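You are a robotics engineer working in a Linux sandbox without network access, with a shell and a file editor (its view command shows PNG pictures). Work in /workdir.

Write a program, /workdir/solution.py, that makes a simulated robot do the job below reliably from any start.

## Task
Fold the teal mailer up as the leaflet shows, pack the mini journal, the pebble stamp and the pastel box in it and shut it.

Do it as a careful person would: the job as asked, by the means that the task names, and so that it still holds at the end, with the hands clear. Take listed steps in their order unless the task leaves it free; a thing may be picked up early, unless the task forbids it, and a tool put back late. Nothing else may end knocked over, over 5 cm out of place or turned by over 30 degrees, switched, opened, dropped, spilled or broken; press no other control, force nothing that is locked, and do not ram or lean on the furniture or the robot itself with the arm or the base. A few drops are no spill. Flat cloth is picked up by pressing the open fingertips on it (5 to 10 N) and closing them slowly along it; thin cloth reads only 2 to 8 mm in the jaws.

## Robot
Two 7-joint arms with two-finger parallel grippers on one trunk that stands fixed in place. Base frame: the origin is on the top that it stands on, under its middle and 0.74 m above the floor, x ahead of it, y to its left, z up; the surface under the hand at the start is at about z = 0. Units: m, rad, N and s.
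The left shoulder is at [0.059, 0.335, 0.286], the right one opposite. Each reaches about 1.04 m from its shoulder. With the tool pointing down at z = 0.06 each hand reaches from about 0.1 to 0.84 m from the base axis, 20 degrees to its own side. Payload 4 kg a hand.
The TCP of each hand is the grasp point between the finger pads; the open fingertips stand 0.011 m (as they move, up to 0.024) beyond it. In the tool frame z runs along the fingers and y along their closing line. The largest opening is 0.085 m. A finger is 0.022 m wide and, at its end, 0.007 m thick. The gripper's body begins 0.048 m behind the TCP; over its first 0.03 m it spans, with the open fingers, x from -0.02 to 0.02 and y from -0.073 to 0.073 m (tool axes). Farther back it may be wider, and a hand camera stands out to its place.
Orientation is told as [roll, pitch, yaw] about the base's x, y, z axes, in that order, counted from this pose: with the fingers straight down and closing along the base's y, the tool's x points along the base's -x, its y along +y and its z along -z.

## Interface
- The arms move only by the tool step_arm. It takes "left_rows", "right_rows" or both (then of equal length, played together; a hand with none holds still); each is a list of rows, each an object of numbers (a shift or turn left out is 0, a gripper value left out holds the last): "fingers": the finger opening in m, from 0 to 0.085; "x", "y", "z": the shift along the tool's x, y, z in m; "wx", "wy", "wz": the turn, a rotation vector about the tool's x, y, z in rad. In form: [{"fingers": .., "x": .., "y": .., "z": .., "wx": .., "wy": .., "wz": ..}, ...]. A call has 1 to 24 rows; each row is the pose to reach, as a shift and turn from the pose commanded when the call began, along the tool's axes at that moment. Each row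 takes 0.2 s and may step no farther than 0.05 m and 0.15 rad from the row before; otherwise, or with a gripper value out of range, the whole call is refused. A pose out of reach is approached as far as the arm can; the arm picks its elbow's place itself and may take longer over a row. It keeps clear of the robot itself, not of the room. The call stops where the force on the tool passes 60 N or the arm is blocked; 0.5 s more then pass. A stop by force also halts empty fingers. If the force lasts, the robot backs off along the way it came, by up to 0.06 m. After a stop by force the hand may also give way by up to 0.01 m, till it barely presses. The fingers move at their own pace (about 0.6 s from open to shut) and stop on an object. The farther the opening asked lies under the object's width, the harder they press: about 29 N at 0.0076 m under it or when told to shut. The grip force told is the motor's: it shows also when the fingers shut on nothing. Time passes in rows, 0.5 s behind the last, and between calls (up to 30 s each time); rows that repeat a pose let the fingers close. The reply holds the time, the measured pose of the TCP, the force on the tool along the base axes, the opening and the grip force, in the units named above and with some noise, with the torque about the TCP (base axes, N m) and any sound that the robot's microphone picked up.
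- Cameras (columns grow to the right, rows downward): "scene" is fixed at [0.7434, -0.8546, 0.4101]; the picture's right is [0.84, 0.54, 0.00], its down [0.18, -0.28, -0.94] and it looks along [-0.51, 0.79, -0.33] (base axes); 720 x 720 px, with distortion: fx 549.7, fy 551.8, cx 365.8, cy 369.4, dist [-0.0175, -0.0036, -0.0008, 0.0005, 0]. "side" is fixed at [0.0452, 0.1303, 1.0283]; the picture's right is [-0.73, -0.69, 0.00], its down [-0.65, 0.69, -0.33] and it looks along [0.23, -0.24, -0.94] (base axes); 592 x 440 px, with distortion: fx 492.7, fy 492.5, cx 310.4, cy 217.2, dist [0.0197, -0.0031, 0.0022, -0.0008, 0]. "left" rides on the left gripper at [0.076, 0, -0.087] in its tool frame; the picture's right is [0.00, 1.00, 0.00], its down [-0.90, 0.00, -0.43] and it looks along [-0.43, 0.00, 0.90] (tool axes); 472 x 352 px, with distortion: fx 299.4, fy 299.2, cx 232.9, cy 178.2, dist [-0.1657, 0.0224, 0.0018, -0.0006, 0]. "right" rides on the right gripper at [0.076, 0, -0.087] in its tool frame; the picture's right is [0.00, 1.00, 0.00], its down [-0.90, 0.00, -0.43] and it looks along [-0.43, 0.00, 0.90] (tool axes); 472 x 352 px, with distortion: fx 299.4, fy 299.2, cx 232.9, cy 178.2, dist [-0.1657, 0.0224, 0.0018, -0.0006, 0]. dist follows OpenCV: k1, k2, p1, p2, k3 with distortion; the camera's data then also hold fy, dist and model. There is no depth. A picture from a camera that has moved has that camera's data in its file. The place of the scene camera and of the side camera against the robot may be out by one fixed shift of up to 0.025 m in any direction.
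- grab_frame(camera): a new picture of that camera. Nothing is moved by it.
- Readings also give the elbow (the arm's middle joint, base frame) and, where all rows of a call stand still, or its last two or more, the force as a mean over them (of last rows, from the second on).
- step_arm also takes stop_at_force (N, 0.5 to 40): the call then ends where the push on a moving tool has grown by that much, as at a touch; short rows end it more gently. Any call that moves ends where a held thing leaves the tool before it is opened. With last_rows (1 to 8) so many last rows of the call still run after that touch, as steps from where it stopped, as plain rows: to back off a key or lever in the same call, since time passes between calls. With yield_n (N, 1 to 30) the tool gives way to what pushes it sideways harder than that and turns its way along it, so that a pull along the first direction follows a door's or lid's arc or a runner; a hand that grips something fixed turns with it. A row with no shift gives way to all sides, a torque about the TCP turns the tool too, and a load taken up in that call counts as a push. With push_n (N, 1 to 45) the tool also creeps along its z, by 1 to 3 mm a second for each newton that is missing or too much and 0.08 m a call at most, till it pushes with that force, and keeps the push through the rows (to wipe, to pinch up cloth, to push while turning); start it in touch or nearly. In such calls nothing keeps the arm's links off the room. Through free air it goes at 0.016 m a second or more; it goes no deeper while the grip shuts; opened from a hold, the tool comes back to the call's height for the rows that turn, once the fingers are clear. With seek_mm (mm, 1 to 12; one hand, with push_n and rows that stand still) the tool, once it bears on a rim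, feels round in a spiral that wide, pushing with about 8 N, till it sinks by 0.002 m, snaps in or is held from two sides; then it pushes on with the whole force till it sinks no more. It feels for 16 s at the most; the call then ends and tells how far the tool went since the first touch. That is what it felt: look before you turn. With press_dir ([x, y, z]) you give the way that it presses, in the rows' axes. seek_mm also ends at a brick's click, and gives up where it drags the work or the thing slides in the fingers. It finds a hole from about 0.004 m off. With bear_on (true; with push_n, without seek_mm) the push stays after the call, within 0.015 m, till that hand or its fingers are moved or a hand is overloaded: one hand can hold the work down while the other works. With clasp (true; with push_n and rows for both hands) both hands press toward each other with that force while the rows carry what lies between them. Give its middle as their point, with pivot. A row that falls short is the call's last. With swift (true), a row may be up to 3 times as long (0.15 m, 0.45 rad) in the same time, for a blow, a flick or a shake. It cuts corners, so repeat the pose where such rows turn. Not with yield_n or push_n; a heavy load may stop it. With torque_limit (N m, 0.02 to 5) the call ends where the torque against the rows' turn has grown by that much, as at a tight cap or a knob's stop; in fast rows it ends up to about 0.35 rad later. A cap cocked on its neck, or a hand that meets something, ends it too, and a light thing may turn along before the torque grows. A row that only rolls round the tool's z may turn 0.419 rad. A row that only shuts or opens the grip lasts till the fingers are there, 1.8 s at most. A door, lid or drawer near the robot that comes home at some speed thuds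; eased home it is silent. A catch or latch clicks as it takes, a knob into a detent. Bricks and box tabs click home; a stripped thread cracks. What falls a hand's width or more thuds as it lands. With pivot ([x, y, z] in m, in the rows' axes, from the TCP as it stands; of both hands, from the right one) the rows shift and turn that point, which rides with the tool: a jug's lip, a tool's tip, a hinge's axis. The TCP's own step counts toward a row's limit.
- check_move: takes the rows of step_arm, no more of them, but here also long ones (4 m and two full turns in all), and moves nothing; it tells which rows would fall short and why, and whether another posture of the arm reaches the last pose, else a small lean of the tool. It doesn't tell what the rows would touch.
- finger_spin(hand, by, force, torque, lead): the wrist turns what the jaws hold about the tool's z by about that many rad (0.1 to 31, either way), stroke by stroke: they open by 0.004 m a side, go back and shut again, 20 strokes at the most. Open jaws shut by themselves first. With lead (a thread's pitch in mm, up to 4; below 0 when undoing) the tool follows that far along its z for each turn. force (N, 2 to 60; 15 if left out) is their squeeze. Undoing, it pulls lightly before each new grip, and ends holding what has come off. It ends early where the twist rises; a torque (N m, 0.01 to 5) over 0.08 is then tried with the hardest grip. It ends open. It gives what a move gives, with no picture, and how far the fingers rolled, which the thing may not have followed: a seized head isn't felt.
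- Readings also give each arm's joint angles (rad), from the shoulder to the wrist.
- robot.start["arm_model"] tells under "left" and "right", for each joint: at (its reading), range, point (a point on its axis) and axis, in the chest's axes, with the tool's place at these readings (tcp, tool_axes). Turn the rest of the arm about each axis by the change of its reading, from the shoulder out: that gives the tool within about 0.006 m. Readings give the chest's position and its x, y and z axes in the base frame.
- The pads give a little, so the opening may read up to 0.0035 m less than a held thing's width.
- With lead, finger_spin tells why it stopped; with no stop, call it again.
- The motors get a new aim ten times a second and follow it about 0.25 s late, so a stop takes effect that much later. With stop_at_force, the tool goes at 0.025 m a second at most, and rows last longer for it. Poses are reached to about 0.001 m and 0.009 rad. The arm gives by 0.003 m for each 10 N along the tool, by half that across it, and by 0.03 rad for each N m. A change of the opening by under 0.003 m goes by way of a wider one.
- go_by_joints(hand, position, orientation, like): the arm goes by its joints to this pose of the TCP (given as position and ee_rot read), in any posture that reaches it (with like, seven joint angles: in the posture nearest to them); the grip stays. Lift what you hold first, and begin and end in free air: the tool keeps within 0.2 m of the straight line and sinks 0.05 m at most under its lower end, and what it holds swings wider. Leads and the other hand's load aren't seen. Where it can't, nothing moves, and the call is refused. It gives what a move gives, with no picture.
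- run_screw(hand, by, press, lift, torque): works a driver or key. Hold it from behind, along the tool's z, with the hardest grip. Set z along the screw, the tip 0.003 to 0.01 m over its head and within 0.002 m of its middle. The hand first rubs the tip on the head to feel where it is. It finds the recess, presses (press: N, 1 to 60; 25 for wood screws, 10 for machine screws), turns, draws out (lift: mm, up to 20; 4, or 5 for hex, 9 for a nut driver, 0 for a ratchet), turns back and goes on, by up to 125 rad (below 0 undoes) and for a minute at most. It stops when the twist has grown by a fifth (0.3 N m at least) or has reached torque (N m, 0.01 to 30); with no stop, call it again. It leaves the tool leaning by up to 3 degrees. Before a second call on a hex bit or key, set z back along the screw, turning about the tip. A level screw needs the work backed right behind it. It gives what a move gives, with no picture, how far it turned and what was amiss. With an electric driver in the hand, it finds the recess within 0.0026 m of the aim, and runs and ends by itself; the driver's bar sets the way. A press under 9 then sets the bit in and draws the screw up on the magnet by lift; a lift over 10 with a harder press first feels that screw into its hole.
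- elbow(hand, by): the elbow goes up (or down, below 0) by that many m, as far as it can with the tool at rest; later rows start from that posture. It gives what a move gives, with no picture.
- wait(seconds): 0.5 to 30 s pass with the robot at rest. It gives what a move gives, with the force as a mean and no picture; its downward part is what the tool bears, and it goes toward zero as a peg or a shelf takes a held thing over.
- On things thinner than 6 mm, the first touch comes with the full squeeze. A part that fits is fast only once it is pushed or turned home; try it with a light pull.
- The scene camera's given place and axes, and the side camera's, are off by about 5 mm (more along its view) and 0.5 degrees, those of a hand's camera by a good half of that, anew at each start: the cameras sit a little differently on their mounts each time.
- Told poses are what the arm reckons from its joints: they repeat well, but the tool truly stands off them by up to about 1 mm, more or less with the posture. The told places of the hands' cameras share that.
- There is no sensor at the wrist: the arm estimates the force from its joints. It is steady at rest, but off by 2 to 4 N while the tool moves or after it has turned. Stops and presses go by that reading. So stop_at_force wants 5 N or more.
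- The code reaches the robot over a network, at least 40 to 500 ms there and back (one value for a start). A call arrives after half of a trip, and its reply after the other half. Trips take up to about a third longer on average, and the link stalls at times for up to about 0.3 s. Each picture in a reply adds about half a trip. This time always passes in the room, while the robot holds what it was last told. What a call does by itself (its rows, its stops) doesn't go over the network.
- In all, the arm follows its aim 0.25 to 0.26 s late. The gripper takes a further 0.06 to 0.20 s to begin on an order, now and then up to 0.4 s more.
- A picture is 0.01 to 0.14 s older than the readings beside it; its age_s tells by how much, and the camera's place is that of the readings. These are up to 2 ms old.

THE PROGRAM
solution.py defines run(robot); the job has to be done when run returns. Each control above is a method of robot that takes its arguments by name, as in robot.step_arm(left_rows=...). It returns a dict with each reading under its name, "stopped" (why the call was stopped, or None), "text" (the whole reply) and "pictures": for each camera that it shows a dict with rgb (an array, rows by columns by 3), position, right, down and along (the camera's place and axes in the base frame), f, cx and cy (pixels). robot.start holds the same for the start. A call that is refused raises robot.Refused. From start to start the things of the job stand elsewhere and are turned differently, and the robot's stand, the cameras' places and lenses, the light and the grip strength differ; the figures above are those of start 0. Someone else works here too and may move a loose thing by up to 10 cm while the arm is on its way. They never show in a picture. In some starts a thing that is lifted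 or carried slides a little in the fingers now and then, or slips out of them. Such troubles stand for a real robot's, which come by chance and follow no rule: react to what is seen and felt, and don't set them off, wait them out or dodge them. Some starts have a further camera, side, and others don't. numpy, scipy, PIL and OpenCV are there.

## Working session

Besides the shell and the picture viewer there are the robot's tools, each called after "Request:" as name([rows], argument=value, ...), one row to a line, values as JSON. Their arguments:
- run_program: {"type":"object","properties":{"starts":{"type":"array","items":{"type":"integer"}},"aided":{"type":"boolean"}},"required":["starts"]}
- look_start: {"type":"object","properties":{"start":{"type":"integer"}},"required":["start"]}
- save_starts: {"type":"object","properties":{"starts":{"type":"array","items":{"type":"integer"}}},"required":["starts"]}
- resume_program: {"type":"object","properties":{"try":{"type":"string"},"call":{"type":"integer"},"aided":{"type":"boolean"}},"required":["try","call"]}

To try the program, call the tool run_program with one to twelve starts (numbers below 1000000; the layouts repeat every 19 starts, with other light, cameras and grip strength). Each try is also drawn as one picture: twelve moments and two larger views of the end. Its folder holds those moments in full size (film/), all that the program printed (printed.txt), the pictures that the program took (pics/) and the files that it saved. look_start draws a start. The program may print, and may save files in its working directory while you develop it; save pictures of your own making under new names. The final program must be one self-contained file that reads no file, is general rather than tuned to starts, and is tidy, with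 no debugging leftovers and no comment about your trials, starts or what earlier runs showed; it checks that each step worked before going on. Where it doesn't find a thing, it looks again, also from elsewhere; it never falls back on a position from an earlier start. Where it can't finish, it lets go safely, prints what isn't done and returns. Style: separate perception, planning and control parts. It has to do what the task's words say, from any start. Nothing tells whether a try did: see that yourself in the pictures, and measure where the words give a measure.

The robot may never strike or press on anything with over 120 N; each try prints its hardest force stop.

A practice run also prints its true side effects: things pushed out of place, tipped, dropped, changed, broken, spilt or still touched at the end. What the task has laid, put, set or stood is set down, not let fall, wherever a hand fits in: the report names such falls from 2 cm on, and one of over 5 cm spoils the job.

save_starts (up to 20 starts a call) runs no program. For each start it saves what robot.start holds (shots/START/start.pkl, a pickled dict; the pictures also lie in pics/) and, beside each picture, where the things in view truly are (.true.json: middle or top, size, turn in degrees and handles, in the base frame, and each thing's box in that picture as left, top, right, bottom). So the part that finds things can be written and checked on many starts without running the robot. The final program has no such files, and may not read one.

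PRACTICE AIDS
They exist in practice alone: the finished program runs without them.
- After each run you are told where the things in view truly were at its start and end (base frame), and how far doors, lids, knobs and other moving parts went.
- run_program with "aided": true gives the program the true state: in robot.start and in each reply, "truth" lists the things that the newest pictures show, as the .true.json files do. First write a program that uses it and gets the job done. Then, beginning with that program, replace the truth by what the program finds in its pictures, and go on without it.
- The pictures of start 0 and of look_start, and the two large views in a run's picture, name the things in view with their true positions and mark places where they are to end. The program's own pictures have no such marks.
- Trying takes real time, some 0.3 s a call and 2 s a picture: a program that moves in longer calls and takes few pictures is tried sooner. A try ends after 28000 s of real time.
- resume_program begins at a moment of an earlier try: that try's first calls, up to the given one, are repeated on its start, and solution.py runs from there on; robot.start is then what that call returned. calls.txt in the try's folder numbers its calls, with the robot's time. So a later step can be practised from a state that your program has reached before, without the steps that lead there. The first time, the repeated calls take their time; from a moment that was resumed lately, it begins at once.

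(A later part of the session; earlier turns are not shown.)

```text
truly, parts that move: teal mailer left front ear turns from 90 (shut) to 0 (open) degrees: -0 at the start, -69 to 151.4 on the way, 89.9 at the end; teal mailer left inner wall turns from 90 (shut) to 0 (open) degrees: 0 at the start, -0.2 to 115.5 on the way, 69.2 at the end; teal mailer left wall top turns from 90 (shut) to 0 (open) degrees: 0 at the start, -2.4 to 71.7 on the way, 41.9 at the end; teal mailer left outer wall turns from 90 (shut) to 0 (open) degrees: -0 at the start, -0.1 to 90.4 on the way, 51.5 at the end; teal mailer front wall turns from 90 (shut) to 0 (open) degrees: 0 at the start, 0 to 159.8 on the way, 90.1 at the end; teal mailer left back ear turns from 90 (shut) to 0 (open) degrees: 0 at the start, -75.4 to 151.1 on the way, 89.5 at the end; teal mailer right inner wall turns from 90 (shut) to 0 (open) degrees: 0 at the start, 0 to 0 on the way, -0 at the end; teal mailer right wall top turns from 90 (shut) to 0 (open) degrees: 0 at the start, 0 to 1.6 on the way, 0.8 at the end

start 342: the program ran to its end; ended at 1367 s after 665 calls; force stops 0; side effects: none; picture: runs/028_start342/film.png
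truly, at the start (base frame, m): teal mailer middle [0.308, -0.208, 0.002], turned 67.0 degrees; mini journal middle [0.22, 0.233, 0.015], turned 69.0 degrees; teal mailer inside top [0.304, -0.207, 0.003], turned 67.0 degrees; pebble stamp middle [0.317, 0.19, 0.016], turned 60.0 degrees; pastel box middle [0.404, 0.144, 0.015], turned 68.0 degrees; teal mailer right front ear middle [0.434, -0.131, 0.002], turned to -0.0 degrees (shut 90.0, open 0.0); teal mailer front wall middle [0.389, -0.242, 0.002], turned to 0.0 degrees (shut 90.0, open 0.0); teal mailer right outer wall middle [0.358, -0.088, 0.002], turned to -0.0 degrees (shut 90.0, open 0.0); teal mailer right wall top middle [0.372, -0.056, 0.002], turned to 0.0 degrees (shut 90.0, open 0.0); teal mailer right inner wall middle [0.385, -0.025, 0.002], turned to 0.0 degrees (shut 90.0, open 0.0); teal mailer right back ear middle [0.274, -0.064, 0.002], turned to 0.0 degrees (shut 90.0, open 0.0); narrow walnut board middle [0.307, 0.192, 0.003], turned 65.0 degrees; teal mailer back wall middle [0.227, -0.174, 0.002], turned to -0.0 degrees (shut 90.0, open 0.0); teal mailer left front ear middle [0.342, -0.353, 0.002], turned to -0.0 degrees (shut 90.0, open 0.0); teal mailer left outer wall middle [0.258, -0.328, 0.002], turned to -0.0 degrees (shut 90.0, open 0.0); teal mailer right lid wing middle [0.189, -0.039, 0.002], turned to 0.0 degrees (shut 90.0, open 0.0)
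truly, at the end (base frame, m): teal mailer middle [0.362, -0.277, 0.002], turned 74.0 degrees; mini journal middle [0.22, 0.233, 0.015], turned 69.0 degrees; teal mailer inside top [0.358, -0.276, 0.003], turned 74.0 degrees; pebble stamp middle [0.317, 0.19, 0.016], turned 60.0 degrees; pastel box middle [0.404, 0.144, 0.015], turned 68.0 degrees; teal mailer tuck flap middle [0.223, -0.237, 0.173], turned to 16.7 degrees (shut 90.0, open 0.0); teal mailer lid middle [0.269, -0.25, 0.106], turned to -37.3 degrees (shut 90.0, open 0.0); teal mailer left inner wall middle [0.332, -0.381, 0.069], turned to 70.3 degrees (shut 90.0, open 0.0); teal mailer left lid wing middle [0.238, -0.356, 0.106], turned to -0.7 degrees (shut 90.0, open 0.0); teal mailer left wall top middle [0.324, -0.409, 0.055], turned to 37.6 degrees (shut 90.0, open 0.0); teal mailer front wall middle [0.416, -0.293, 0.033], turned to 90.6 degrees (shut 90.0, open 0.0); teal mailer right lid wing middle [0.299, -0.144, 0.106], turned to 0.1 degrees (shut 90.0, open 0.0); teal mailer left front ear middle [0.365, -0.377, 0.031], turned to 89.1 degrees (shut 90.0, open 0.0); teal mailer left back ear middle [0.303, -0.359, 0.033], turned to 90.7 degrees (shut 90.0, open 0.0); teal mailer left outer wall middle [0.329, -0.39, 0.026], turned to 51.8 degrees (shut 90.0, open 0.0); teal mailer back wall middle [0.306, -0.261, 0.033], turned to 86.3 degrees (shut 90.0, open 0.0)
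truly, parts that move: teal mailer right front ear turns from 90 (shut) to 0 (open) degrees: -0 at the start, -74.2 to 155 on the way, 90.8 at the end; teal mailer front wall turns from 90 (shut) to 0 (open) degrees: 0 at the start, 0 to 161.3 on the way, 90.6 at the end; teal mailer right outer wall turns from 90 (shut) to 0 (open) degrees: -0 at the start, -0.2 to 1.5 on the way, 0.1 at the end; teal mailer right wall top turns from 90 (shut) to 0 (open) degrees: 0 at the start, 0 to 1.6 on the way, 0.6 at the end; teal mailer right inner wall turns from 90 (shut) to 0 (open) degrees: 0 at the start, 0 to 0 on the way, -0 at the end; teal mailer right back ear turns from 90 (shut) to 0 (open) degrees: 0 at the start, -73.8 to 152 on the way, 88.6 at the end; teal mailer back wall turns from 90 (shut) to 0 (open) degrees: -0 at the start, -0.1 to 159.6 on the way, 86.3 at the end; teal mailer left front ear turns from 90 (shut) to 0 (open) degrees: -0 at the start, -74.2 to 155.2 on the way, 89.1 at the end

start 363: the program ran to its end; ended at 1704 s after 909 calls; force stops 0; side effects: none; picture: runs/028_start363/film.png
truly, at the start (base frame, m): teal mailer middle [0.239, -0.412, 0.002], turned -48.0 degrees; mini journal middle [0.648, -0.654, 0.015], turned -170.0 degrees; teal mailer inside top [0.242, -0.409, 0.003], turned -48.0 degrees; pebble stamp middle [0.634, -0.549, 0.016], turned -179.0 degrees; pastel box middle [0.627, -0.451, 0.015], turned -171.0 degrees; teal mailer right inner wall middle [0.373, -0.558, 0.002], turned to 0.0 degrees (shut 90.0, open 0.0); teal mailer right wall top middle [0.35, -0.533, 0.002], turned to 0.0 degrees (shut 90.0, open 0.0); teal mailer right outer wall middle [0.326, -0.507, 0.002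], turned to -0.0 degrees (shut 90.0, open 0.0); teal mailer right back ear middle [0.384, -0.441, 0.002], turned to 0.0 degrees (shut 90.0, open 0.0); narrow walnut board middle [0.637, -0.559, 0.003], turned -174.0 degrees; leaflet middle [0.638, -0.106, 0.133], turned -32.0 degrees; teal mailer right lid wing middle [0.442, -0.375, 0.002], turned to 0.0 degrees (shut 90.0, open 0.0); teal mailer right front ear middle [0.256, -0.559, 0.002], turned to -0.0 degrees (shut 90.0, open 0.0); teal mailer tuck flap middle [0.428, -0.238, 0.002], turned to -0.0 degrees (shut 90.0, open 0.0); teal mailer back wall middle [0.304, -0.352, 0.002], turned to -0.0 degrees (shut 90.0, open 0.0); teal mailer lid middle [0.367, -0.294, 0.002], turned to -0.0 degrees (shut 90.0, open 0.0)
truly, at the end (base frame, m): teal mailer middle [0.336, -0.316, 0.002], turned -63.0 degrees; teal mailer right wall top middle [0.379, -0.4, 0.064], turned to 93.3 degrees (shut 90.0, open 0.0); teal mailer lid middle [0.336, -0.316, 0.062], turned to 91.2 degrees (shut 90.0, open 0.0); teal mailer right lid wing middle [0.376, -0.392, 0.039], turned to 93.0 degrees (shut 90.0, open 0.0); teal mailer back wall middle [0.386, -0.29, 0.033], turned to 91.2 degrees (shut 90.0, open 0.0); teal mailer left wall top middle [0.292, -0.231, 0.065], turned to 87.7 degrees (shut 90.0, open 0.0); teal mailer right inner wall middle [0.378, -0.397, 0.033], turned to 86.1 degrees (shut 90.0, open 0.0); teal mailer right outer wall middle [0.381, -0.403, 0.033], turned to 89.6 degrees (shut 90.0, open 0.0); teal mailer right front ear middle [0.351, -0.415, 0.032], turned to 89.7 degrees (shut 90.0, open 0.0); teal mailer tuck flap middle [0.288, -0.34, 0.032], turned to 88.4 degrees (shut 90.0, open 0.0); teal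 mailer front wall middle [0.285, -0.342, 0.033], turned to 89.1 degrees (shut 90.0, open 0.0); teal mailer left inner wall middle [0.294, -0.234, 0.034], turned to 91.6 degrees (shut 90.0, open 0.0); teal mailer left outer wall middle [0.291, -0.228, 0.033], turned to 89.6 degrees (shut 90.0, open 0.0); teal mailer left front ear middle [0.264, -0.246, 0.032], turned to 89.5 degrees (shut 90.0, open 0.0); leaflet middle [0.638, -0.106, 0.133], turned -32.0 degrees
truly, parts that move: teal mailer right inner wall turns from 90 (shut) to 0 (open) degrees: 0 at the start, 0 to 109.7 on the way, 86.1 at the end; teal mailer right wall top turns from 90 (shut) to 0 (open) degrees: 0 at the start, -2.1 to 98 on the way, 93.3 at the end; teal mailer right outer wall turns from 90 (shut) to 0 (open) degrees: -0 at the start, -0.2 to 90.4 on the way, 89.6 at the end; teal mailer right back ear turns from 90 (shut) to 0 (open) degrees: 0 at the start, -76.8 to 153.5 on the way, 89.5 at the end; teal mailer right lid wing turns from 90 (shut) to 0 (open) degrees: 0 at the start, 0 to 158.4 on the way, 93 at the end; teal mailer right front ear turns from 90 (shut) to 0 (open) degrees: -0 at the start, -64.5 to 156.2 on the way, 89.7 at the end; teal mailer tuck flap turns from 90 (shut) to 0 (open) degrees: -0 at the start, -10.8 to 103.9 on the way, 88.4 at the end; teal mailer back wall turns from 90 (shut) to 0 (open) degrees: -0 at the start, -0.1 to 160.6 on the way, 91.2 at the end

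start 383: the program ran to its end; ended at 1320 s after 688 calls; force stops 0; side effects: none; picture: runs/028_start383/film.png
truly, at the start (base frame, m): teal mailer middle [0.339, 0.326, 0.002], turned 92.0 degrees; mini journal middle [0.165, 0.582, 0.015], turned 159.0 degrees; teal mailer inside top [0.335, 0.326, 0.003], turned 92.0 degrees; pebble stamp middle [0.208, 0.679, 0.016], turned 150.0 degrees; pastel box middle [0.252, 0.767, 0.015], turned 158.0 degrees; teal mailer left inner wall middle [0.346, 0.127, 0.002], turned to 0.0 degrees (shut 90.0, open 0.0); teal mailer left wall top middle [0.345, 0.162, 0.002], turned to 0.0 degrees (shut 90.0, open 0.0); teal mailer left outer wall middle [0.343, 0.197, 0.002], turned to -0.0 degrees (shut 90.0, open 0.0); teal mailer left front ear middle [0.43, 0.21, 0.002], turned to -0.0 degrees (shut 90.0, open 0.0); narrow walnut board middle [0.205, 0.669, 0.003], turned 155.0 degrees; teal mailer left back ear middle [0.256, 0.204, 0.002], turned to 0.0 degrees (shut 90.0, open 0.0); teal mailer left lid wing middle [0.168, 0.21, 0.002], turned to 0.0 degrees (shut 90.0, open 0.0); teal mailer right lid wing middle [0.16, 0.431, 0.002], turned to 0.0 degrees (shut 90.0, open 0.0); teal mailer front wall middle [0.427, 0.329, 0.002], turned to 0.0 degrees (shut 90.0, open 0.0); teal mailer right back ear middle [0.248, 0.443, 0.002], turned to 0.0 degrees (shut 90.0, open 0.0); teal mailer back wall middle [0.251, 0.323, 0.002], turned to -0.0 degrees (shut 90.0, open 0.0)
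truly, at the end (base frame, m): teal mailer middle [0.335, 0.248, 0.002], turned -110.0 degrees; mini journal middle [0.165, 0.582, 0.015], turned 159.0 degrees; teal mailer inside top [0.339, 0.247, 0.003], turned -110.0 degrees; pebble stamp middle [0.208, 0.679, 0.016], turned 150.0 degrees; pastel box middle [0.252, 0.767, 0.015], turned 158.0 degrees; teal mailer tuck flap middle [0.461, 0.203, 0.179], turned to 15.3 degrees (shut 90.0, open 0.0); teal mailer left lid wing middle [0.462, 0.319, 0.106], turned to -13.8 degrees (shut 90.0, open 0.0); teal mailer lid middle [0.42, 0.217, 0.109], turned to -35.4 degrees (shut 90.0, open 0.0); teal mailer left inner wall middle [0.372, 0.349, 0.068], turned to 69.4 degrees (shut 90.0, open 0.0); teal mailer left wall top middle [0.382, 0.377, 0.054], turned to 40.5 degrees (shut 90.0, open 0.0); teal mailer left back ear middle [0.398, 0.326, 0.032], turned to 90.0 degrees (shut 90.0, open 0.0); teal mailer right lid wing middle [0.383, 0.114, 0.109], turned to 0.6 degrees (shut 90.0, open 0.0); teal mailer left outer wall middle [0.375, 0.359, 0.026], turned to 51.5 degrees (shut 90.0, open 0.0); teal mailer back wall middle [0.389, 0.229, 0.033], turned to 88.8 degrees (shut 90.0, open 0.0); teal mailer front wall middle [0.283, 0.267, 0.033], turned to 91.3 degrees (shut 90.0, open 0.0); teal mailer right back ear middle [0.333, 0.147, 0.032], turned to 88.7 degrees (shut 90.0, open 0.0)
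truly, parts that move: teal mailer left inner wall turns from 90 (shut) to 0 (open) degrees: 0 at the start, -0.1 to 115.8 on the way, 69.4 at the end; teal mailer left wall top turns from 90 (shut) to 0 (open) degrees: 0 at the start, -1.2 to 75.2 on the way, 40.5 at the end; teal mailer left outer wall turns from 90 (shut) to 0 (open) degrees: -0 at the start, -0.1 to 90.5 on the way, 51.5 at the end; teal mailer left front ear turns from 90 (shut) to 0 (open) degrees: -0 at the start, -71.3 to 155.2 on the way, 89 at the end; teal mailer left back ear turns from 90 (shut) to 0 (open) degrees: 0 at the start, -76.6 to 155.2 on the way, 90 at the end; teal mailer left lid wing turns from 90 (shut) to 0 (open) degrees: 0 at the start, -14 to 0.2 on the way, -13.8 at the end; teal mailer right lid wing turns from 90 (shut) to 0 (open) degrees: 0 at the start, 0 to 1 on the way, 0.6 at the end; teal mailer front wall turns from 90 (shut) to 0 (open) degrees: 0 at the start, 0 to 160.4 on the way, 91.3 at the end

start 403: the program ran to its end; ended at 1779 s after 885 calls; force stops 0; side effects: none; picture: runs/028_start403/film.png
truly, at the start (base frame, m): teal mailer middle [0.208, -0.259, 0.002], turned -35.0 degrees; mini journal middle [0.643, -0.475, 0.015], turned -81.0 degrees; teal mailer inside top [0.21, -0.256, 0.003], turned -35.0 degrees; pebble stamp middle [0.538, -0.487, 0.016], turned -90.0 degrees; pastel box middle [0.44, -0.491, 0.015], turned -82.0 degrees; teal mailer right inner wall middle [0.371, -0.373, 0.002], turned to 0.0 degrees (shut 90.0, open 0.0); leaflet middle [0.466, 0.074, 0.133], turned -43.0 degrees; narrow walnut board middle [0.547, -0.484, 0.003], turned -85.0 degrees; teal mailer right wall top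 middle [0.343, -0.353, 0.002], turned to 0.0 degrees (shut 90.0, open 0.0); teal mailer right outer wall middle [0.315, -0.333, 0.002], turned to -0.0 degrees (shut 90.0, open 0.0); teal mailer right front ear middle [0.257, -0.399, 0.002], turned to -0.0 degrees (shut 90.0, open 0.0); teal mailer right back ear middle [0.356, -0.256, 0.002], turned to 0.0 degrees (shut 90.0, open 0.0); teal mailer tuck flap middle [0.354, -0.048, 0.002], turned to -0.0 degrees (shut 90.0, open 0.0); teal mailer right lid wing middle [0.398, -0.178, 0.002], turned to 0.0 degrees (shut 90.0, open 0.0); teal mailer front wall middle [0.158, -0.332, 0.002], turned to 0.0 degrees (shut 90.0, open 0.0); teal mailer lid middle [0.307, -0.116, 0.002], turned to -0.0 degrees (shut 90.0, open 0.0)
truly, at the end (base frame, m): teal mailer middle [0.415, -0.2, 0.002], turned -36.0 degrees; mini journal middle [0.643, -0.475, 0.015], turned -81.0 degrees; teal mailer inside top [0.417, -0.197, 0.003], turned -36.0 degrees; pebble stamp middle [0.538, -0.487, 0.016], turned -90.0 degrees; pastel box middle [0.44, -0.491, 0.015], turned -82.0 degrees; teal mailer right lid wing middle [0.525, -0.194, 0.124], turned to 91.7 degrees (shut 90.0, open 0.0); teal mailer tuck flap middle [0.487, -0.099, 0.187], turned to 10.1 degrees (shut 90.0, open 0.0); leaflet middle [0.466, 0.074, 0.133], turned -43.0 degrees; teal mailer lid middle [0.467, -0.128, 0.112], turned to -22.7 degrees (shut 90.0, open 0.0); teal mailer right inner wall middle [0.519, -0.275, 0.052], turned to 62.6 degrees (shut 90.0, open 0.0); teal mailer left lid wing middle [0.384, -0.094, 0.124], turned to 90.7 degrees (shut 90.0, open 0.0); teal mailer right front ear middle [0.472, -0.282, 0.032], turned to 91.9 degrees (shut 90.0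, open 0.0); teal mailer front wall middle [0.381, -0.247, 0.033], turned to 88.3 degrees (shut 90.0, open 0.0); teal mailer right wall top middle [0.54, -0.291, 0.033], turned to 60.4 degrees (shut 90.0, open 0.0); teal mailer left wall top middle [0.337, -0.145, 0.065], turned to 89.4 degrees (shut 90.0, open 0.0); teal mailer right back ear middle [0.512, -0.228, 0.034], turned to 88.4 degrees (shut 90.0, open 0.0)
truly, parts that move: teal mailer right inner wall turns from 90 (shut) to 0 (open) degrees: 0 at the start, 0 to 110.5 on the way, 62.6 at the end; teal mailer right wall top turns from 90 (shut) to 0 (open) degrees: 0 at the start, -0.9 to 101.1 on the way, 60.4 at the end; teal mailer right outer wall turns from 90 (shut) to 0 (open) degrees: -0 at the start, -0.2 to 90.5 on the way, 26.5 at the end; teal mailer right front ear turns from 90 (shut) to 0 (open) degrees: -0 at the start, -74.1 to 155.4 on the way, 91.9 at the end; teal mailer right back ear turns from 90 (shut) to 0 (open) degrees: 0 at the start, -74.3 to 150.5 on the way, 88.4 at the end; teal mailer tuck flap turns from 90 (shut) to 0 (open) degrees: -0 at the start, -9.8 to 88.2 on the way, 10.1 at the end; teal mailer right lid wing turns from 90 (shut) to 0 (open) degrees: 0 at the start, 0 to 156.2 on the way, 91.7 at the end; teal mailer front wall turns from 90 (shut) to 0 (open) degrees: 0 at the start, 0 to 161.3 on the way, 88.3 at the end

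start 426: the program ran to its end; ended at 1455 s after 636 calls; force stops 0; side effects: none; picture: runs/028_start426/film.png
truly, at the start (base frame, m): teal mailer middle [0.388, -0.19, 0.002], turned 115.0 degrees; mini journal middle [0.319, 0.313, 0.015], turned 14.0 degrees; teal mailer inside top [0.384, -0.192, 0.003], turned 115.0 degrees; pebble stamp middle [0.338, 0.209, 0.016], turned 5.0 degrees; pastel box middle [0.351, 0.112, 0.015], turned 13.0 degrees; narrow walnut board middle [0.335, 0.218, 0.003], turned 10.0 degrees; teal mailer front wall middle [0.468, -0.153, 0.002], turned to 0.0 degrees (shut 90.0, open 0.0); teal mailer right front ear middle [0.417, -0.045, 0.002], turned to -0.0 degrees (shut 90.0, open 0.0); teal mailer right outer wall middle [0.334, -0.072, 0.002], turned to -0.0 degrees (shut 90.0, open 0.0); teal mailer right wall top middle [0.319, -0.04, 0.002], turned to 0.0 degrees (shut 90.0, open 0.0); teal mailer left front ear middle [0.517, -0.263, 0.002], turned to -0.0 degrees (shut 90.0, open 0.0); teal mailer back wall middle [0.308, -0.227, 0.002], turned to -0.0 degrees (shut 90.0, open 0.0); teal mailer right inner wall middle [0.305, -0.009, 0.002], turned to 0.0 degrees (shut 90.0, open 0.0); teal mailer left outer wall middle [0.442, -0.308, 0.002], turned to -0.0 degrees (shut 90.0, open 0.0); teal mailer right back ear middle [0.259, -0.117, 0.002], turned to 0.0 degrees (shut 90.0, open 0.0); teal mailer left wall top middle [0.457, -0.34, 0.002], turned to 0.0 degrees (shut 90.0, open 0.0)
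truly, at the end (base frame, m): teal mailer middle [0.378, -0.237, 0.002], turned 83.0 degrees; mini journal middle [0.319, 0.313, 0.015], turned 14.0 degrees; teal mailer inside top [0.374, -0.236, 0.003], turned 83.0 degrees; pebble stamp middle [0.338, 0.209, 0.016], turned 5.0 degrees; pastel box middle [0.351, 0.112, 0.015], turned 13.0 degrees; teal mailer tuck flap middle [0.235, -0.219, 0.172], turned to 17.3 degrees (shut 90.0, open 0.0); teal mailer left lid wing middle [0.269, -0.334, 0.106], turned to 0.1 degrees (shut 90.0, open 0.0); teal mailer left inner wall middle [0.365, -0.344, 0.066], turned to 70.3 degrees (shut 90.0, open 0.0); teal mailer lid middle [0.283, -0.225, 0.105], turned to -39.1 degrees (shut 90.0, open 0.0); teal mailer left wall top middle [0.361, -0.373, 0.054], turned to 41.9 degrees (shut 90.0, open 0.0); teal mailer left front ear middle [0.397, -0.335, 0.031], turned to 89.5 degrees (shut 90.0, open 0.0); teal mailer left back ear middle [0.334, -0.326, 0.033], turned to 91.9 degrees (shut 90.0, open 0.0); teal mailer left outer wall middle [0.363, -0.354, 0.026], turned to 51.2 degrees (shut 90.0, open 0.0); teal mailer front wall middle [0.434, -0.244, 0.033], turned to 91.2 degrees (shut 90.0, open 0.0); teal mailer right lid wing middle [0.297, -0.115, 0.106], turned to 0.5 degrees (shut 90.0, open 0.0); teal mailer back wall middle [0.321, -0.23, 0.033], turned to 87.2 degrees (shut 90.0, open 0.0)
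truly, parts that move: teal mailer front wall turns from 90 (shut) to 0 (open) degrees: 0 at the start, 0 to 161.1 on the way, 91.2 at the end; teal mailer right front ear turns from 90 (shut) to 0 (open) degrees: -0 at the start, -73.4 to 154.6 on the way, 90.9 at the end; teal mailer right outer wall turns from 90 (shut) to 0 (open) degrees: -0 at the start, -0.2 to 0.3 on the way, 0.1 at the end; teal mailer right wall top turns from 90 (shut) to 0 (open) degrees: 0 at the start, 0 to 1.7 on the way, 0.7 at the end; teal mailer left front ear turns from 90 (shut) to 0 (open) degrees: -0 at the start, -73.4 to 152.2 on the way, 89.5 at the end; teal mailer back wall turns from 90 (shut) to 0 (open) degrees: -0 at the start, -0.1 to 160 on the way, 87.2 at the end; teal mailer right inner wall turns from 90 (shut) to 0 (open) degrees: 0 at the start, -0.1 to 0 on the way, -0.1 at the end; teal mailer left outer wall turns from 90 (shut) to 0 (open) degrees: -0 at the start, -0.1 to 90.5 on the way, 51.2 at the end

start 446: the program ran to its end; ended at 1358 s after 665 calls; force stops 0; side effects: none; picture: runs/028_start446/film.png
truly, at the start (base frame, m): teal mailer middle [0.238, 0.247, 0.002], turned 109.0 degrees; mini journal middle [0.28, 0.578, 0.015], turned -160.0 degrees; teal mailer inside top [0.234, 0.246, 0.003], turned 109.0 degrees; pebble stamp middle [0.249, 0.679, 0.016], turned -169.0 degrees; pastel box middle [0.226, 0.775, 0.015], turned -161.0 degrees; teal mailer left inner wall middle [0.304, 0.059, 0.002], turned to 0.0 degrees (shut 90.0, open 0.0); teal mailer left wall top middle [0.292, 0.092, 0.002], turned to 0.0 degrees (shut 90.0, open 0.0); narrow walnut board middle [0.254, 0.67, 0.003], turned -164.0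 degrees; teal mailer left outer wall middle [0.281, 0.125, 0.002], turned to -0.0 degrees (shut 90.0, open 0.0); teal mailer left front ear middle [0.359, 0.163, 0.002], turned to -0.0 degrees (shut 90.0, open 0.0); teal mailer left back ear middle [0.196, 0.106, 0.002], turned to 0.0 degrees (shut 90.0, open 0.0); teal mailer front wall middle [0.321, 0.276, 0.002], turned to 0.0 degrees (shut 90.0, open 0.0); teal mailer left lid wing middle [0.109, 0.086, 0.002], turned to 0.0 degrees (shut 90.0, open 0.0); teal mailer back wall middle [0.155, 0.218, 0.002], turned to -0.0 degrees (shut 90.0, open 0.0)
truly, at the end (base frame, m): teal mailer middle [0.343, 0.245, 0.002], turned 102.0 degrees; mini journal middle [0.28, 0.578, 0.015], turned -160.0 degrees; teal mailer inside top [0.339, 0.245, 0.003], turned 102.0 degrees; pebble stamp middle [0.249, 0.679, 0.016], turned -169.0 degrees; pastel box middle [0.226, 0.775, 0.015], turned -161.0 degrees; teal mailer tuck flap middle [0.201, 0.216, 0.172], turned to 16.8 degrees (shut 90.0, open 0.0); teal mailer right lid wing middle [0.226, 0.334, 0.106], turned to 0.1 degrees (shut 90.0, open 0.0); teal mailer lid middle [0.248, 0.226, 0.105], turned to -38.5 degrees (shut 90.0, open 0.0); teal mailer right front ear middle [0.355, 0.345, 0.032], turned to 90.3 degrees (shut 90.0, open 0.0); teal mailer front wall middle [0.399, 0.257, 0.033], turned to 90.0 degrees (shut 90.0, open 0.0); teal mailer right back ear middle [0.291, 0.332, 0.033], turned to 89.2 degrees (shut 90.0, open 0.0); teal mailer left inner wall middle [0.365, 0.14, 0.066], turned to 70.7 degrees (shut 90.0, open 0.0); teal mailer left lid wing middle [0.271, 0.118, 0.106], turned to 0.5 degrees (shut 90.0, open 0.0); teal mailer back wall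 middle [0.286, 0.234, 0.033], turned to 86.7 degrees (shut 90.0, open 0.0); teal mailer left front ear middle [0.393, 0.16, 0.032], turned to 93.1 degrees (shut 90.0, open 0.0); teal mailer right outer wall middle [0.317, 0.373, 0.002], turned to 0.4 degrees (shut 90.0, open 0.0)
truly, parts that move: teal mailer left inner wall turns from 90 (shut) to 0 (open) degrees: 0 at the start, -0.2 to 118.1 on the way, 70.7 at the end; teal mailer left wall top turns from 90 (shut) to 0 (open) degrees: 0 at the start, -0.1 to 71.8 on the way, 41.1 at the end; teal mailer left outer wall turns from 90 (shut) to 0 (open) degrees: -0 at the start, -0.1 to 90.5 on the way, 51.1 at the end; teal mailer left front ear turns from 90 (shut) to 0 (open) degrees: -0 at the start, -68.9 to 156.8 on the way, 93.1 at the end; teal mailer left back ear turns from 90 (shut) to 0 (open) degrees: 0 at the start, -76.7 to 150.9 on the way, 89 at the end; teal mailer front wall turns from 90 (shut) to 0 (open) degrees: 0 at the start, 0 to 159.7 on the way, 90 at the end; teal mailer left lid wing turns from 90 (shut) to 0 (open) degrees: 0 at the start, 0 to 1 on the way, 0.5 at the end; teal mailer back wall turns from 90 (shut) to 0 (open) degrees: -0 at the start, -0.1 to 160.6 on the way, 86.7 at the end

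start 466: the program ran to its end; ended at 1379 s after 693 calls; force stops 0; side effects: none; picture: runs/028_start466/film.png
truly, at the start (base frame, m): teal mailer middle [0.246, -0.412, 0.002], turned -56.0 degrees; mini journal middle [0.622, -0.499, 0.015], turned 8.0 degrees; teal mailer inside top [0.25, -0.41, 0.003], turned -56.0 degrees; pebble stamp middle [0.631, -0.605, 0.016], turned -1.0 degrees; pastel box middle [0.634, -0.703, 0.015], turned 7.0 degrees; teal mailer right back ear middle [0.385, -0.463, 0.002], turned to 0.0 degrees (shut 90.0, open 0.0); teal mailer right lid wing middle [0.453, -0.405, 0.002], turned to 0.0 degrees (shut 90.0, open 0.0); teal mailer right outer wall middle [0.319, -0.52, 0.002], turned to -0.0 degrees (shut 90.0, open 0.0); teal mailer right wall top middle [0.339, -0.549, 0.002], turned to 0.0 degrees (shut 90.0, open 0.0); teal mailer right inner wall middle [0.358, -0.577, 0.002], turned to 0.0 degrees (shut 90.0, open 0.0); teal mailer left lid wing middle [0.328, -0.223, 0.002], turned to 0.0 degrees (shut 90.0, open 0.0); teal mailer back wall middle [0.319, -0.363, 0.002], turned to -0.0 degrees (shut 90.0, open 0.0); teal mailer lid middle [0.39, -0.314, 0.002], turned to -0.0 degrees (shut 90.0, open 0.0); leaflet middle [0.648, -0.155, 0.133], turned -61.0 degrees; teal mailer right front ear middle [0.242, -0.56, 0.002], turned to -0.0 degrees (shut 90.0, open 0.0); teal mailer tuck flap middle [0.459, -0.267, 0.002], turned to -0.0 degrees (shut 90.0, open 0.0)
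truly, at the end (base frame, m): teal mailer middle [0.349, -0.19, 0.002], turned -79.0 degrees; mini journal middle [0.622, -0.499, 0.015], turned 8.0 degrees; teal mailer inside top [0.352, -0.189, 0.003], turned -79.0 degrees; pebble stamp middle [0.631, -0.605, 0.016], turned -1.0 degrees; pastel box middle [0.634, -0.703, 0.015], turned 7.0 degrees; teal mailer tuck flap middle [0.488, -0.163, 0.174], turned to 16.9 degrees (shut 90.0, open 0.0); teal mailer right lid wing middle [0.463, -0.28, 0.107], turned to 0.1 degrees (shut 90.0, open 0.0); teal mailer lid middle [0.442, -0.172, 0.107], turned to -36.5 degrees (shut 90.0, open 0.0); teal mailer right back ear middle [0.399, -0.278, 0.033], turned to 87.3 degrees (shut 90.0, open 0.0); teal mailer left lid wing middle [0.422, -0.063, 0.107], turned to 0.5 degrees (shut 90.0, open 0.0); teal mailer right front ear middle [0.335, -0.29, 0.032], turned to 88.2 degrees (shut 90.0, open 0.0); teal mailer back wall middle [0.406, -0.179, 0.033], turned to 86.6 degrees (shut 90.0, open 0.0); teal mailer right wall top middle [0.38, -0.352, 0.002], turned to 0.6 degrees (shut 90.0, open 0.0); teal mailer right outer wall middle [0.373, -0.317, 0.002], turned to 0.1 degrees (shut 90.0, open 0.0); teal mailer right inner wall middle [0.386, -0.385, 0.002], turned to -0.0 degrees (shut 90.0, open 0.0); teal mailer front wall middle [0.292, -0.2, 0.033], turned to 88.8 degrees (shut 90.0, open 0.0)
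truly, parts that move: teal mailer right back ear turns from 90 (shut) to 0 (open) degrees: 0 at the start, -77.4 to 151.5 on the way, 87.3 at the end; teal mailer right lid wing turns from 90 (shut) to 0 (open) degrees: 0 at the start, 0 to 0.2 on the way, 0.1 at the end; teal mailer right outer wall turns from 90 (shut) to 0 (open) degrees: -0 at the start, -0.2 to 0.8 on the way, 0.1 at the end; teal mailer right wall top turns from 90 (shut) to 0 (open) degrees: 0 at the start, 0 to 1.7 on the way, 0.6 at the end; teal mailer right inner wall turns from 90 (shut) to 0 (open) degrees: 0 at the start, 0 to 0 on the way, -0 at the end; teal mailer left lid wing turns from 90 (shut) to 0 (open) degrees: 0 at the start, 0 to 0.8 on the way, 0.5 at the end; teal mailer back wall turns from 90 (shut) to 0 (open) degrees: -0 at the start, -0.1 to 160.8 on the way, 86.6 at the end; teal mailer lid turns from 90 (shut) to 0 (open) degrees: -0 at the start, -69.7 to 7.1 on the way, -36.5 at the end

start 486: the program ran to its end; ended at 1217 s after 651 calls; force stops 0; side effects: none; picture: runs/028_start486/film.png
truly, at the start (base frame, m): teal mailer middle [0.381, 0.294, 0.002], turned 64.0 degrees; mini journal middle [0.183, 0.587, 0.015], turned -176.0 degrees; teal mailer inside top [0.377, 0.296, 0.003], turned 64.0 degrees; pebble stamp middle [0.181, 0.693, 0.016], turned 175.0 degrees; pastel box middle [0.185, 0.791, 0.015], turned -177.0 degrees; teal mailer right back ear middle [0.356, 0.44, 0.002], turned to 0.0 degrees (shut 90.0, open 0.0); teal mailer right outer wall middle [0.439, 0.41, 0.002], turned to -0.0 degrees (shut 90.0, open 0.0); teal mailer back wall middle [0.302, 0.333, 0.002], turned to -0.0 degrees (shut 90.0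, open 0.0); teal mailer right wall top middle [0.454, 0.441, 0.002], turned to 0.0 degrees (shut 90.0, open 0.0); teal mailer right lid wing middle [0.273, 0.47, 0.002], turned to 0.0 degrees (shut 90.0, open 0.0); teal mailer right inner wall middle [0.469, 0.472, 0.002], turned to 0.0 degrees (shut 90.0, open 0.0); teal mailer lid middle [0.224, 0.371, 0.002], turned to -0.0 degrees (shut 90.0, open 0.0); teal mailer left inner wall middle [0.292, 0.115, 0.002], turned to 0.0 degrees (shut 90.0, open 0.0); teal mailer right front ear middle [0.512, 0.363, 0.002], turned to -0.0 degrees (shut 90.0, open 0.0); teal mailer left front ear middle [0.405, 0.148, 0.002], turned to -0.0 degrees (shut 90.0, open 0.0); teal mailer left wall top middle [0.307, 0.146, 0.002], turned to 0.0 degrees (shut 90.0, open 0.0)
truly, at the end (base frame, m): teal mailer middle [0.382, 0.246, 0.002], turned 99.0 degrees; mini journal middle [0.183, 0.587, 0.015], turned -176.0 degrees; teal mailer inside top [0.378, 0.245, 0.003], turned 99.0 degrees; pebble stamp middle [0.181, 0.693, 0.016], turned 175.0 degrees; pastel box middle [0.185, 0.791, 0.015], turned -177.0 degrees; teal mailer tuck flap middle [0.241, 0.224, 0.173], turned to 16.2 degrees (shut 90.0, open 0.0); teal mailer right lid wing middle [0.271, 0.34, 0.106], turned to -1.0 degrees (shut 90.0, open 0.0); teal mailer lid middle [0.288, 0.231, 0.106], turned to -38.3 degrees (shut 90.0, open 0.0); teal mailer right front ear middle [0.399, 0.343, 0.032], turned to 92.5 degrees (shut 90.0, open 0.0); teal mailer right back ear middle [0.335, 0.335, 0.033], turned to 88.8 degrees (shut 90.0, open 0.0); teal mailer front wall middle [0.438, 0.254, 0.033], turned to 89.5 degrees (shut 90.0, open 0.0); teal mailer left lid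 wing middle [0.304, 0.122, 0.107], turned to 0.7 degrees (shut 90.0, open 0.0); teal mailer back wall middle [0.324, 0.237, 0.033], turned to 87.5 degrees (shut 90.0, open 0.0); teal mailer left inner wall middle [0.398, 0.138, 0.067], turned to 68.8 degrees (shut 90.0, open 0.0); teal mailer right outer wall middle [0.362, 0.374, 0.002], turned to 0.3 degrees (shut 90.0, open 0.0); teal mailer right wall top middle [0.357, 0.408, 0.002], turned to -0.0 degrees (shut 90.0, open 0.0)
truly, parts that move: teal mailer right back ear turns from 90 (shut) to 0 (open) degrees: 0 at the start, -75.8 to 154.2 on the way, 88.8 at the end; teal mailer right outer wall turns from 90 (shut) to 0 (open) degrees: -0 at the start, -0 to 0.8 on the way, 0.3 at the end; teal mailer back wall turns from 90 (shut) to 0 (open) degrees: -0 at the start, -0.1 to 160.3 on the way, 87.5 at the end; teal mailer right wall top turns from 90 (shut) to 0 (open) degrees: 0 at the start, 0 to 0 on the way, -0 at the end; teal mailer right lid wing turns from 90 (shut) to 0 (open) degrees: 0 at the start, -1.3 to 0.1 on the way, -1 at the end; teal mailer right inner wall turns from 90 (shut) to 0 (open) degrees: 0 at the start, 0 to 0 on the way, -0 at the end; teal mailer lid turns from 90 (shut) to 0 (open) degrees: -0 at the start, -68.9 to 6.8 on the way, -38.3 at the end; teal mailer left inner wall turns from 90 (shut) to 0 (open) degrees: 0 at the start, -0.1 to 114.9 on the way, 68.8 at the end

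start 506: the program ran to its end; ended at 670 s after 289 calls; force stops 1, the hardest at 62 N; side effects: none; picture: runs/028_start506/film.png
truly, at the start (base frame, m): teal mailer middle [0.383, 0.375, 0.002], turned 61.0 degrees; mini journal middle [0.372, 0.629, 0.015], turned -116.0 degrees; teal mailer inside top [0.38, 0.377, 0.003], turned 61.0 degrees; pebble stamp middle [0.279, 0.68, 0.016], turned -125.0 degrees; pastel box middle [0.197, 0.733, 0.015], turned -117.0 degrees; teal mailer left inner wall middle [0.287, 0.201, 0.002], turned to 0.0 degrees (shut 90.0, open 0.0); teal mailer left front ear middle [0.401, 0.229, 0.002], turned to -0.0 degrees (shut 90.0, open 0.0); teal mailer left wall top middle [0.304, 0.231, 0.002], turned to 0.0 degrees (shut 90.0, open 0.0); teal mailer left outer wall middle [0.32, 0.261, 0.002], turned to -0.0 degrees (shut 90.0, open 0.0); teal mailer left back ear middle [0.249, 0.312, 0.002], turned to 0.0 degrees (shut 90.0, open 0.0); teal mailer front wall middle [0.46, 0.333, 0.002], turned to 0.0 degrees (shut 90.0, open 0.0); teal mailer tuck flap middle [0.158, 0.499, 0.002], turned to -0.0 degrees (shut 90.0, open 0.0); narrow walnut board middle [0.289, 0.677, 0.003], turned -120.0 degrees; teal mailer right lid wing middle [0.283, 0.556, 0.002], turned to 0.0 degrees (shut 90.0, open 0.0); teal mailer lid middle [0.23, 0.459, 0.002], turned to -0.0 degrees (shut 90.0, open 0.0); leaflet middle [-0.118, 0.368, 0.133], turned 92.0 degrees
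truly, at the end (base frame, m): teal mailer middle [0.417, 0.248, 0.002], turned 115.0 degrees; mini journal middle [0.332, 0.616, 0.015], turned -125.0 degrees; teal mailer inside top [0.414, 0.246, 0.003], turned 115.0 degrees; pebble stamp middle [0.247, 0.68, 0.016], turned -134.0 degrees; pastel box middle [0.173, 0.745, 0.015], turned -126.0 degrees; teal mailer tuck flap middle [0.33, 0.207, 0.195], turned to -19.8 degrees (shut 90.0, open 0.0); teal mailer right lid wing middle [0.307, 0.317, 0.118], turned to -1.2 degrees (shut 90.0, open 0.0); teal mailer lid middle [0.354, 0.218, 0.118], turned to -10.8 degrees (shut 90.0, open 0.0); teal mailer left lid wing middle [0.401, 0.118, 0.118], turned to -1.2 degrees (shut 90.0, open 0.0); teal mailer right front ear middle [0.407, 0.347, 0.033], turned to 92.5 degrees (shut 90.0, open 0.0); teal mailer front wall middle [0.47, 0.273, 0.033], turned to 87.4 degrees (shut 90.0, open 0.0); teal mailer right back ear middle [0.302, 0.319, 0.031], turned to -42.4 degrees (shut 90.0, open 0.0); teal mailer back wall middle [0.365, 0.223, 0.033], turned to 88.6 degrees (shut 90.0, open 0.0); teal mailer right outer wall middle [0.362, 0.365, 0.002], turned to -0.0 degrees (shut 90.0, open 0.0); teal mailer right wall top middle [0.347, 0.397, 0.002], turned to 0.1 degrees (shut 90.0, open 0.0); teal mailer right inner wall middle [0.332, 0.428, 0.002], turned to -0.0 degrees (shut 90.0, open 0.0)
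truly, parts that move: teal mailer left inner wall turns from 90 (shut) to 0 (open) degrees: 0 at the start, -0.1 to 0 on the way, -0 at the end; teal mailer left front ear turns from 90 (shut) to 0 (open) degrees: -0 at the start, -68.7 to -0 on the way, -34.2 at the end; teal mailer left wall top turns from 90 (shut) to 0 (open) degrees: 0 at the start, -0.2 to 1.6 on the way, 1.1 at the end; teal mailer left outer wall turns from 90 (shut) to 0 (open) degrees: -0 at the start, -0.2 to 2.4 on the way, 0.1 at the end; teal mailer left back ear turns from 90 (shut) to 0 (open) degrees: 0 at the start, -75 to 0.3 on the way, -42.4 at the end; teal mailer front wall turns from 90 (shut) to 0 (open) degrees: 0 at the start, 0 to 159.7 on the way, 87.4 at the end; teal mailer tuck flap turns from 90 (shut) to 0 (open) degrees: -0 at the start, -42.3 to 48.8 on the way, -19.8 at the end; teal mailer right lid wing turns from 90 (shut) to 0 (open) degrees: 0 at the start, -1.4 to 0.8 on the way, -1.2 at the end
```

```bash
cd /workdir; for s in 319 342 290; do echo == $s; python3 dev/lg2.py runs/028_start$s | grep -E "iron|roll|square|Stopp" | cut -c1-330; done; for s in 383 426 446 466 486 363 403; do echo == $s; python3 dev/lg2.py runs/028_start$s | grep -E "iron" | head -2| cut -c1-250; done
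```

```text
== 319
#square back wall c324 m30l <0.02 -1. -2.4 -0.1 > <0.02 -0.8 -2.6 -0.1 > rbe=90 BOX 382 170 13.0 L L back=88 VT86 
#square front wall c351 m31r <0.02 -0.9 -2.3 -0.  > <0.02 -0.9 -2.3 -0.1 > front=92 back=87 VT91 
#iron left wall top c419 m29r H38/13 <0.03 -1.4 -2.4 -0.1 > P29/15 -10 <0.02 -0.6 -2.2 0.1 > liw=31 lwt=41 low=51 VT34 
#roll left inner wall c444 m29r H34/12 <0.02 -1. -2.3 0.1 > .shut[1 1 -3] w9 P29/16 -4 <0.02 -0.7 -2.1 0.1 liw:90/65 lwt:90/42> liw=65 L L <0.03 -1.2 -1.4 -0.2 liw:86/65 lwt:102/42 low:-7/50> <0.03 -1.1 -1.3 -0.2 liw:41/65 lwt:77/42 low:-7/50> VF-7 Attempt 1 failed: couldn't roll the left inner wall 
#roll left inner wall c485 m29r <0.07 -1.4 -1.6 -0.  liw:42/65 lwt:75/42 low:2/50> H35/12 <0.08 -1.5 -1.9 -0.1 liw:41/65 lwt:76/42 low:3/50> .shut[0 1 -2] w9 P28/16 -4 <0.02 -0.5 -1.9 -0.1 liw:90/67 lwt:90/42> liw=67 L L <0.03 -0.6 -1.5 -0.  lwt:104/42 low:-9/51> <0.03 -0.6 -1.5 -0.  liw:47/67 lwt:73/42 low:-10/51> VF-10 Attempt
#roll left inner wall c528 m29r <0.07 -0.7 -1.7 -0.2 liw:48/67 lwt:75/42 low:-3/51> H36/13 <0.08 -1.1 -2.1 0.1 liw:47/67 lwt:75/42 low:-4/51> .shut[-1 1 -4] w9 P29/15 -5 <0.02 -0.7 -1.7 -0.  liw:90/68 lwt:90/42> front=90 BOX 384 170 13.5 L L <0.03 -0.9 -1.6 0.1 lwt:104/42 low:-9/51> <0.03 -0.9 -1.5 0.1 lwt:73/42 low:-9/51> VF-9 
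#roll left inner wall c571 m29r <0.07 -1.1 -1.7 0.  liw:47/68 lwt:77/42 low:-2/51> H37/14 <0.08 -1.4 -2. -0.1 liw:47/68 lwt:75/42 low:-4/51> .shut[-1 1 -3] w9 P29/16 -5 <0.02 -0.8 -1.7 -0.2 liw:90/69 lwt:90/42> liw=69 L L <0.03 -1.1 -1.6 0.1 lwt:103/42 low:-9/51> <0.03 -1.1 -1.5 0.1 liw:50/69 lwt:74/42 low:-9/51> VF-9 Attempt 4 
#roll left inner wall c616 m29r <0.07 -1.2 -1.5 -0.  liw:45/69 lwt:81/42 low:2/51> H35/13 <0.09 -1.8 -1.9 0.1 liw:46/69 lwt:75/42 low:-4/51> .shut[-1 1 -3] w9 P30/16 -5 <0.02 -0.7 -1.9 0.1 liw:90/69 lwt:90/42> L L <0.03 -0.9 -1.6 -0.2 lwt:103/42 low:-10/52> <0.03 -0.9 -1.6 -0.2 liw:49/69 lwt:72/42 low:-10/52> VF-10 Attempt 5 fai
== 342
#square back wall c331 m31l BOX 356 -251 -10.2 VT88 
#square front wall c344 m30r back=89 front=92 VT92 
#iron left wall top c413 m22r H36/20 P30/10 -15 low=51 lwt=41 liw=30 VT35 
#roll left inner wall c440 m29r H35/20 BOX 360 -254 -10.6 .shut[0 1 -1] w9 P31/10 -15 <0.01 -0.7 1.2 -0.1 lwt:90/41 liw:90/65> lfe=90 liw=65 L L <0.04 -0.3 2. -0.  low:-7/52 lwt:101/41 liw:90/65> <0.04 -0.2 2.5 0.  low:5/52 lwt:102/41 liw:90/65> VF5 Attempt 1 failed: couldn't roll the left inner wall 
#roll left inner wall c482 m29r <0.02 -0.4 1.7 -0.3 liw:45/65> H37/21 <0.01 -0. 1.7 -0.1 liw:43/65> .shut[0 0 -2] w9 P29/10 -15 <0.02 -0.6 0.4 -0.4 lwt:90/41 liw:90/68> back=86 low=42 lid=-38 liw=68 BOX 362 -258 -11.7 L L <0.04 -0.7 0.7 -0.3 low:3/42 lwt:99/41 liw:90/68> <0.03 -0.5 1.4 -0.2 low:9/42 lwt:100/41 liw:90/68> VF9 Att
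#roll left inner wall c526 m29r <0.01 -0.5 1.4 -0.3 lwt:60/41 liw:44/68> H37/20 <0.01 -0.4 1.5 0.  lwt:60/41 liw:44/68> .shut[0 0 -1] w9 P28/9 -9 <0.02 -0.2 -0.1 -0.5 lwt:90/41 liw:90/69> low=41 BOX 361 -266 -13.0 L L <0.04 -0.2 -0.3 -0.3 low:4/41 lwt:99/41 liw:90/69> <0.03 0.1 0.9 -0.1 low:10/41 lwt:100/41 liw:90/69> VF10 Attem
#roll left inner wall c572 m29r <0.01 -0.1 1.3 -0.4 lwt:62/41 liw:44/69> H35/20 <0.01 -0.6 1.8 0.  lwt:61/41 liw:45/69> BOX 362 -268 -13.5 .shut w9 P29/10 -13 <0.01 -0.8 1. -0.3 lwt:90/38 liw:90/70> low=52 lbe=89 lwt=38 liw=70 BOX 362 -271 -14.6 L L <0.04 -0.4 1. -0.5 low:-10/52 lwt:109/38 liw:90/70> <0.04 -0.2 2.6 -0.3 low:2/52
#roll left inner wall c615 m29r <0.11 -0.6 2.1 -0.5 low:-10/52 lwt:80/38 liw:43/70> H37/22 <0.01 -0.4 1.4 -0.2 lwt:58/38 liw:41/70> .shut[0 0 -1] w9 P31/10 -14 <0.01 -0.8 0.5 -0.1 lwt:90/38 liw:90/70> lbe=91 BOX 362 -277 -16.1 L L <0.04 -0.6 1. 0.2 low:-10/52 lwt:109/38 liw:90/70> <0.04 -0.4 2.6 0.4 low:1/52 lwt:102/38 liw:90/70
== 290
#square back wall c334 m31l <0.03 0.2 -0.8 -0.1 llw:-0/-28> <0.03 0.7 -0.7 -0.3 llw:-0/-28> BOX 311 -307 -9.7 L L back=88 VT84 
#square front wall c360 m29l <0.03 -0.6 -0.1 -0.4 llw:-4/-28> back=82 VT92 
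#iron left wall top c446 m12r <0.03 -0.2 -0.4 -0.3 llw:-4/-28> H35/19 P27/8 -16 <0.03 -0.2 -0.8 -0.7 llw:-5/-28> low=52 lwt=49 liw=30 back=84 VT48 
#roll left inner wall c469 m28r H35/20 BOX 347 -253 -17.9 .shut[0 0 -1] w9 .[0 0 2] w0 heard: click, click P28/8 -16 <0.02 -0.6 0.1 -0.3 llw:-1/-28> low=90 lwt=89 liw=90 BOX 348 -255 -18.4 VT88 
#iron right wall top c553 m29l <0.02 -1.1 -0.3 -0.7 llw:-1/-28> H34/9 <0.03 -1.1 -0.8 -0.6 llw:-1/-28> P27/14 -7 <0.02 -0.5 -0.4 -0.5 llw:-1/-28> rwt=57 back=86 riw=32 VT57 
#roll right inner wall c577 m29l row=52 H36/10 .shut[0 -1 0] w9 P30/18 -3 rfe=90 row=90 rwt=93 riw=86 BOX 346 -257 -19.3 VT89 
== 383
#iron left wall top c429 m29l H36/21 P27/9 -16 liw=33 lwt=43 low=50 VT47 
== 426
#iron left wall top c389 m30r H36/19 BOX 374 -228 -7.6 P28/11 -14 low=51 lwt=42 liw=31 VT41 
== 446
#iron left wall top c412 m29r H40/16 P30/17 -8 liw=31 lwt=41 low=51 BOX 344 247 11.9 VT40 
== 466
#iron left wall top c422 m29l H36/13 P28/12 -13 low=51 lwt=40 liw=31 VT45 
== 486
#iron left wall top c401 m29r H34/11 P30/20 -5 liw=32 lwt=41 low=51 VT42 
== 363
#iron left wall top c430 m30l H36/13 P30/17 -8 low=51 lwt=41 liw=31 BOX 383 -230 -113.4 VT40 
#iron right wall top c538 m30r H36/22 P29/13 -9 riw=34 rwt=58 VT51 
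== 403
#iron left wall top c462 m29l <0.01 -2.9 0.3 0.1 > H38/15 <0.01 -3.1 0.2 0.2 > P30/16 -7 <0.01 -3. -0.1 -0.1 > back=84 low=52 lwt=51 liw=29 BOX 361 -180 -144.4 VT50 
#iron right wall top c565 m30r <0.01 -3.3 -1. -0.8 > H37/20 <0.01 -4.1 -2.2 -0.6 > rbe=88 BOX 364 -183 -144.6 P29/11 -11 <0.01 -3. -0.6 -0.4 > riw=32 rwt=58 row=52 back=86 VT57 
```

```bash
cd /workdir; grep -c . tmp/mass.txt; grep -v "folded, packed" tmp/mass.txt | sed 's/<Attempt [2-5][^>]*>//g' | cut -c1-420; echo; grep  "folded, packed" tmp/mass.txt | grep -E "Attempt|\{'" | sed 's/survey.*0\. 0\.\]//; s/<The mailer is folded, packed and shut.>//' | cut -c1-300
```

```text
9
1 survey 164s [0. 0. 0.](24 L31).(10 L4).[0.00 0]<Attempt 1 failed: no room to raise the back wall>[0.14 21][0.10 5].[0.00 0]<Attempt 1 failed: no room to crease the back wall>[0.00 0][0.00 0][0.00 0][0.00 0]<Stopped (too many failed attempts). Not done: fold it up, pack it, shut it.> sim 341s cpu 86s {}
```

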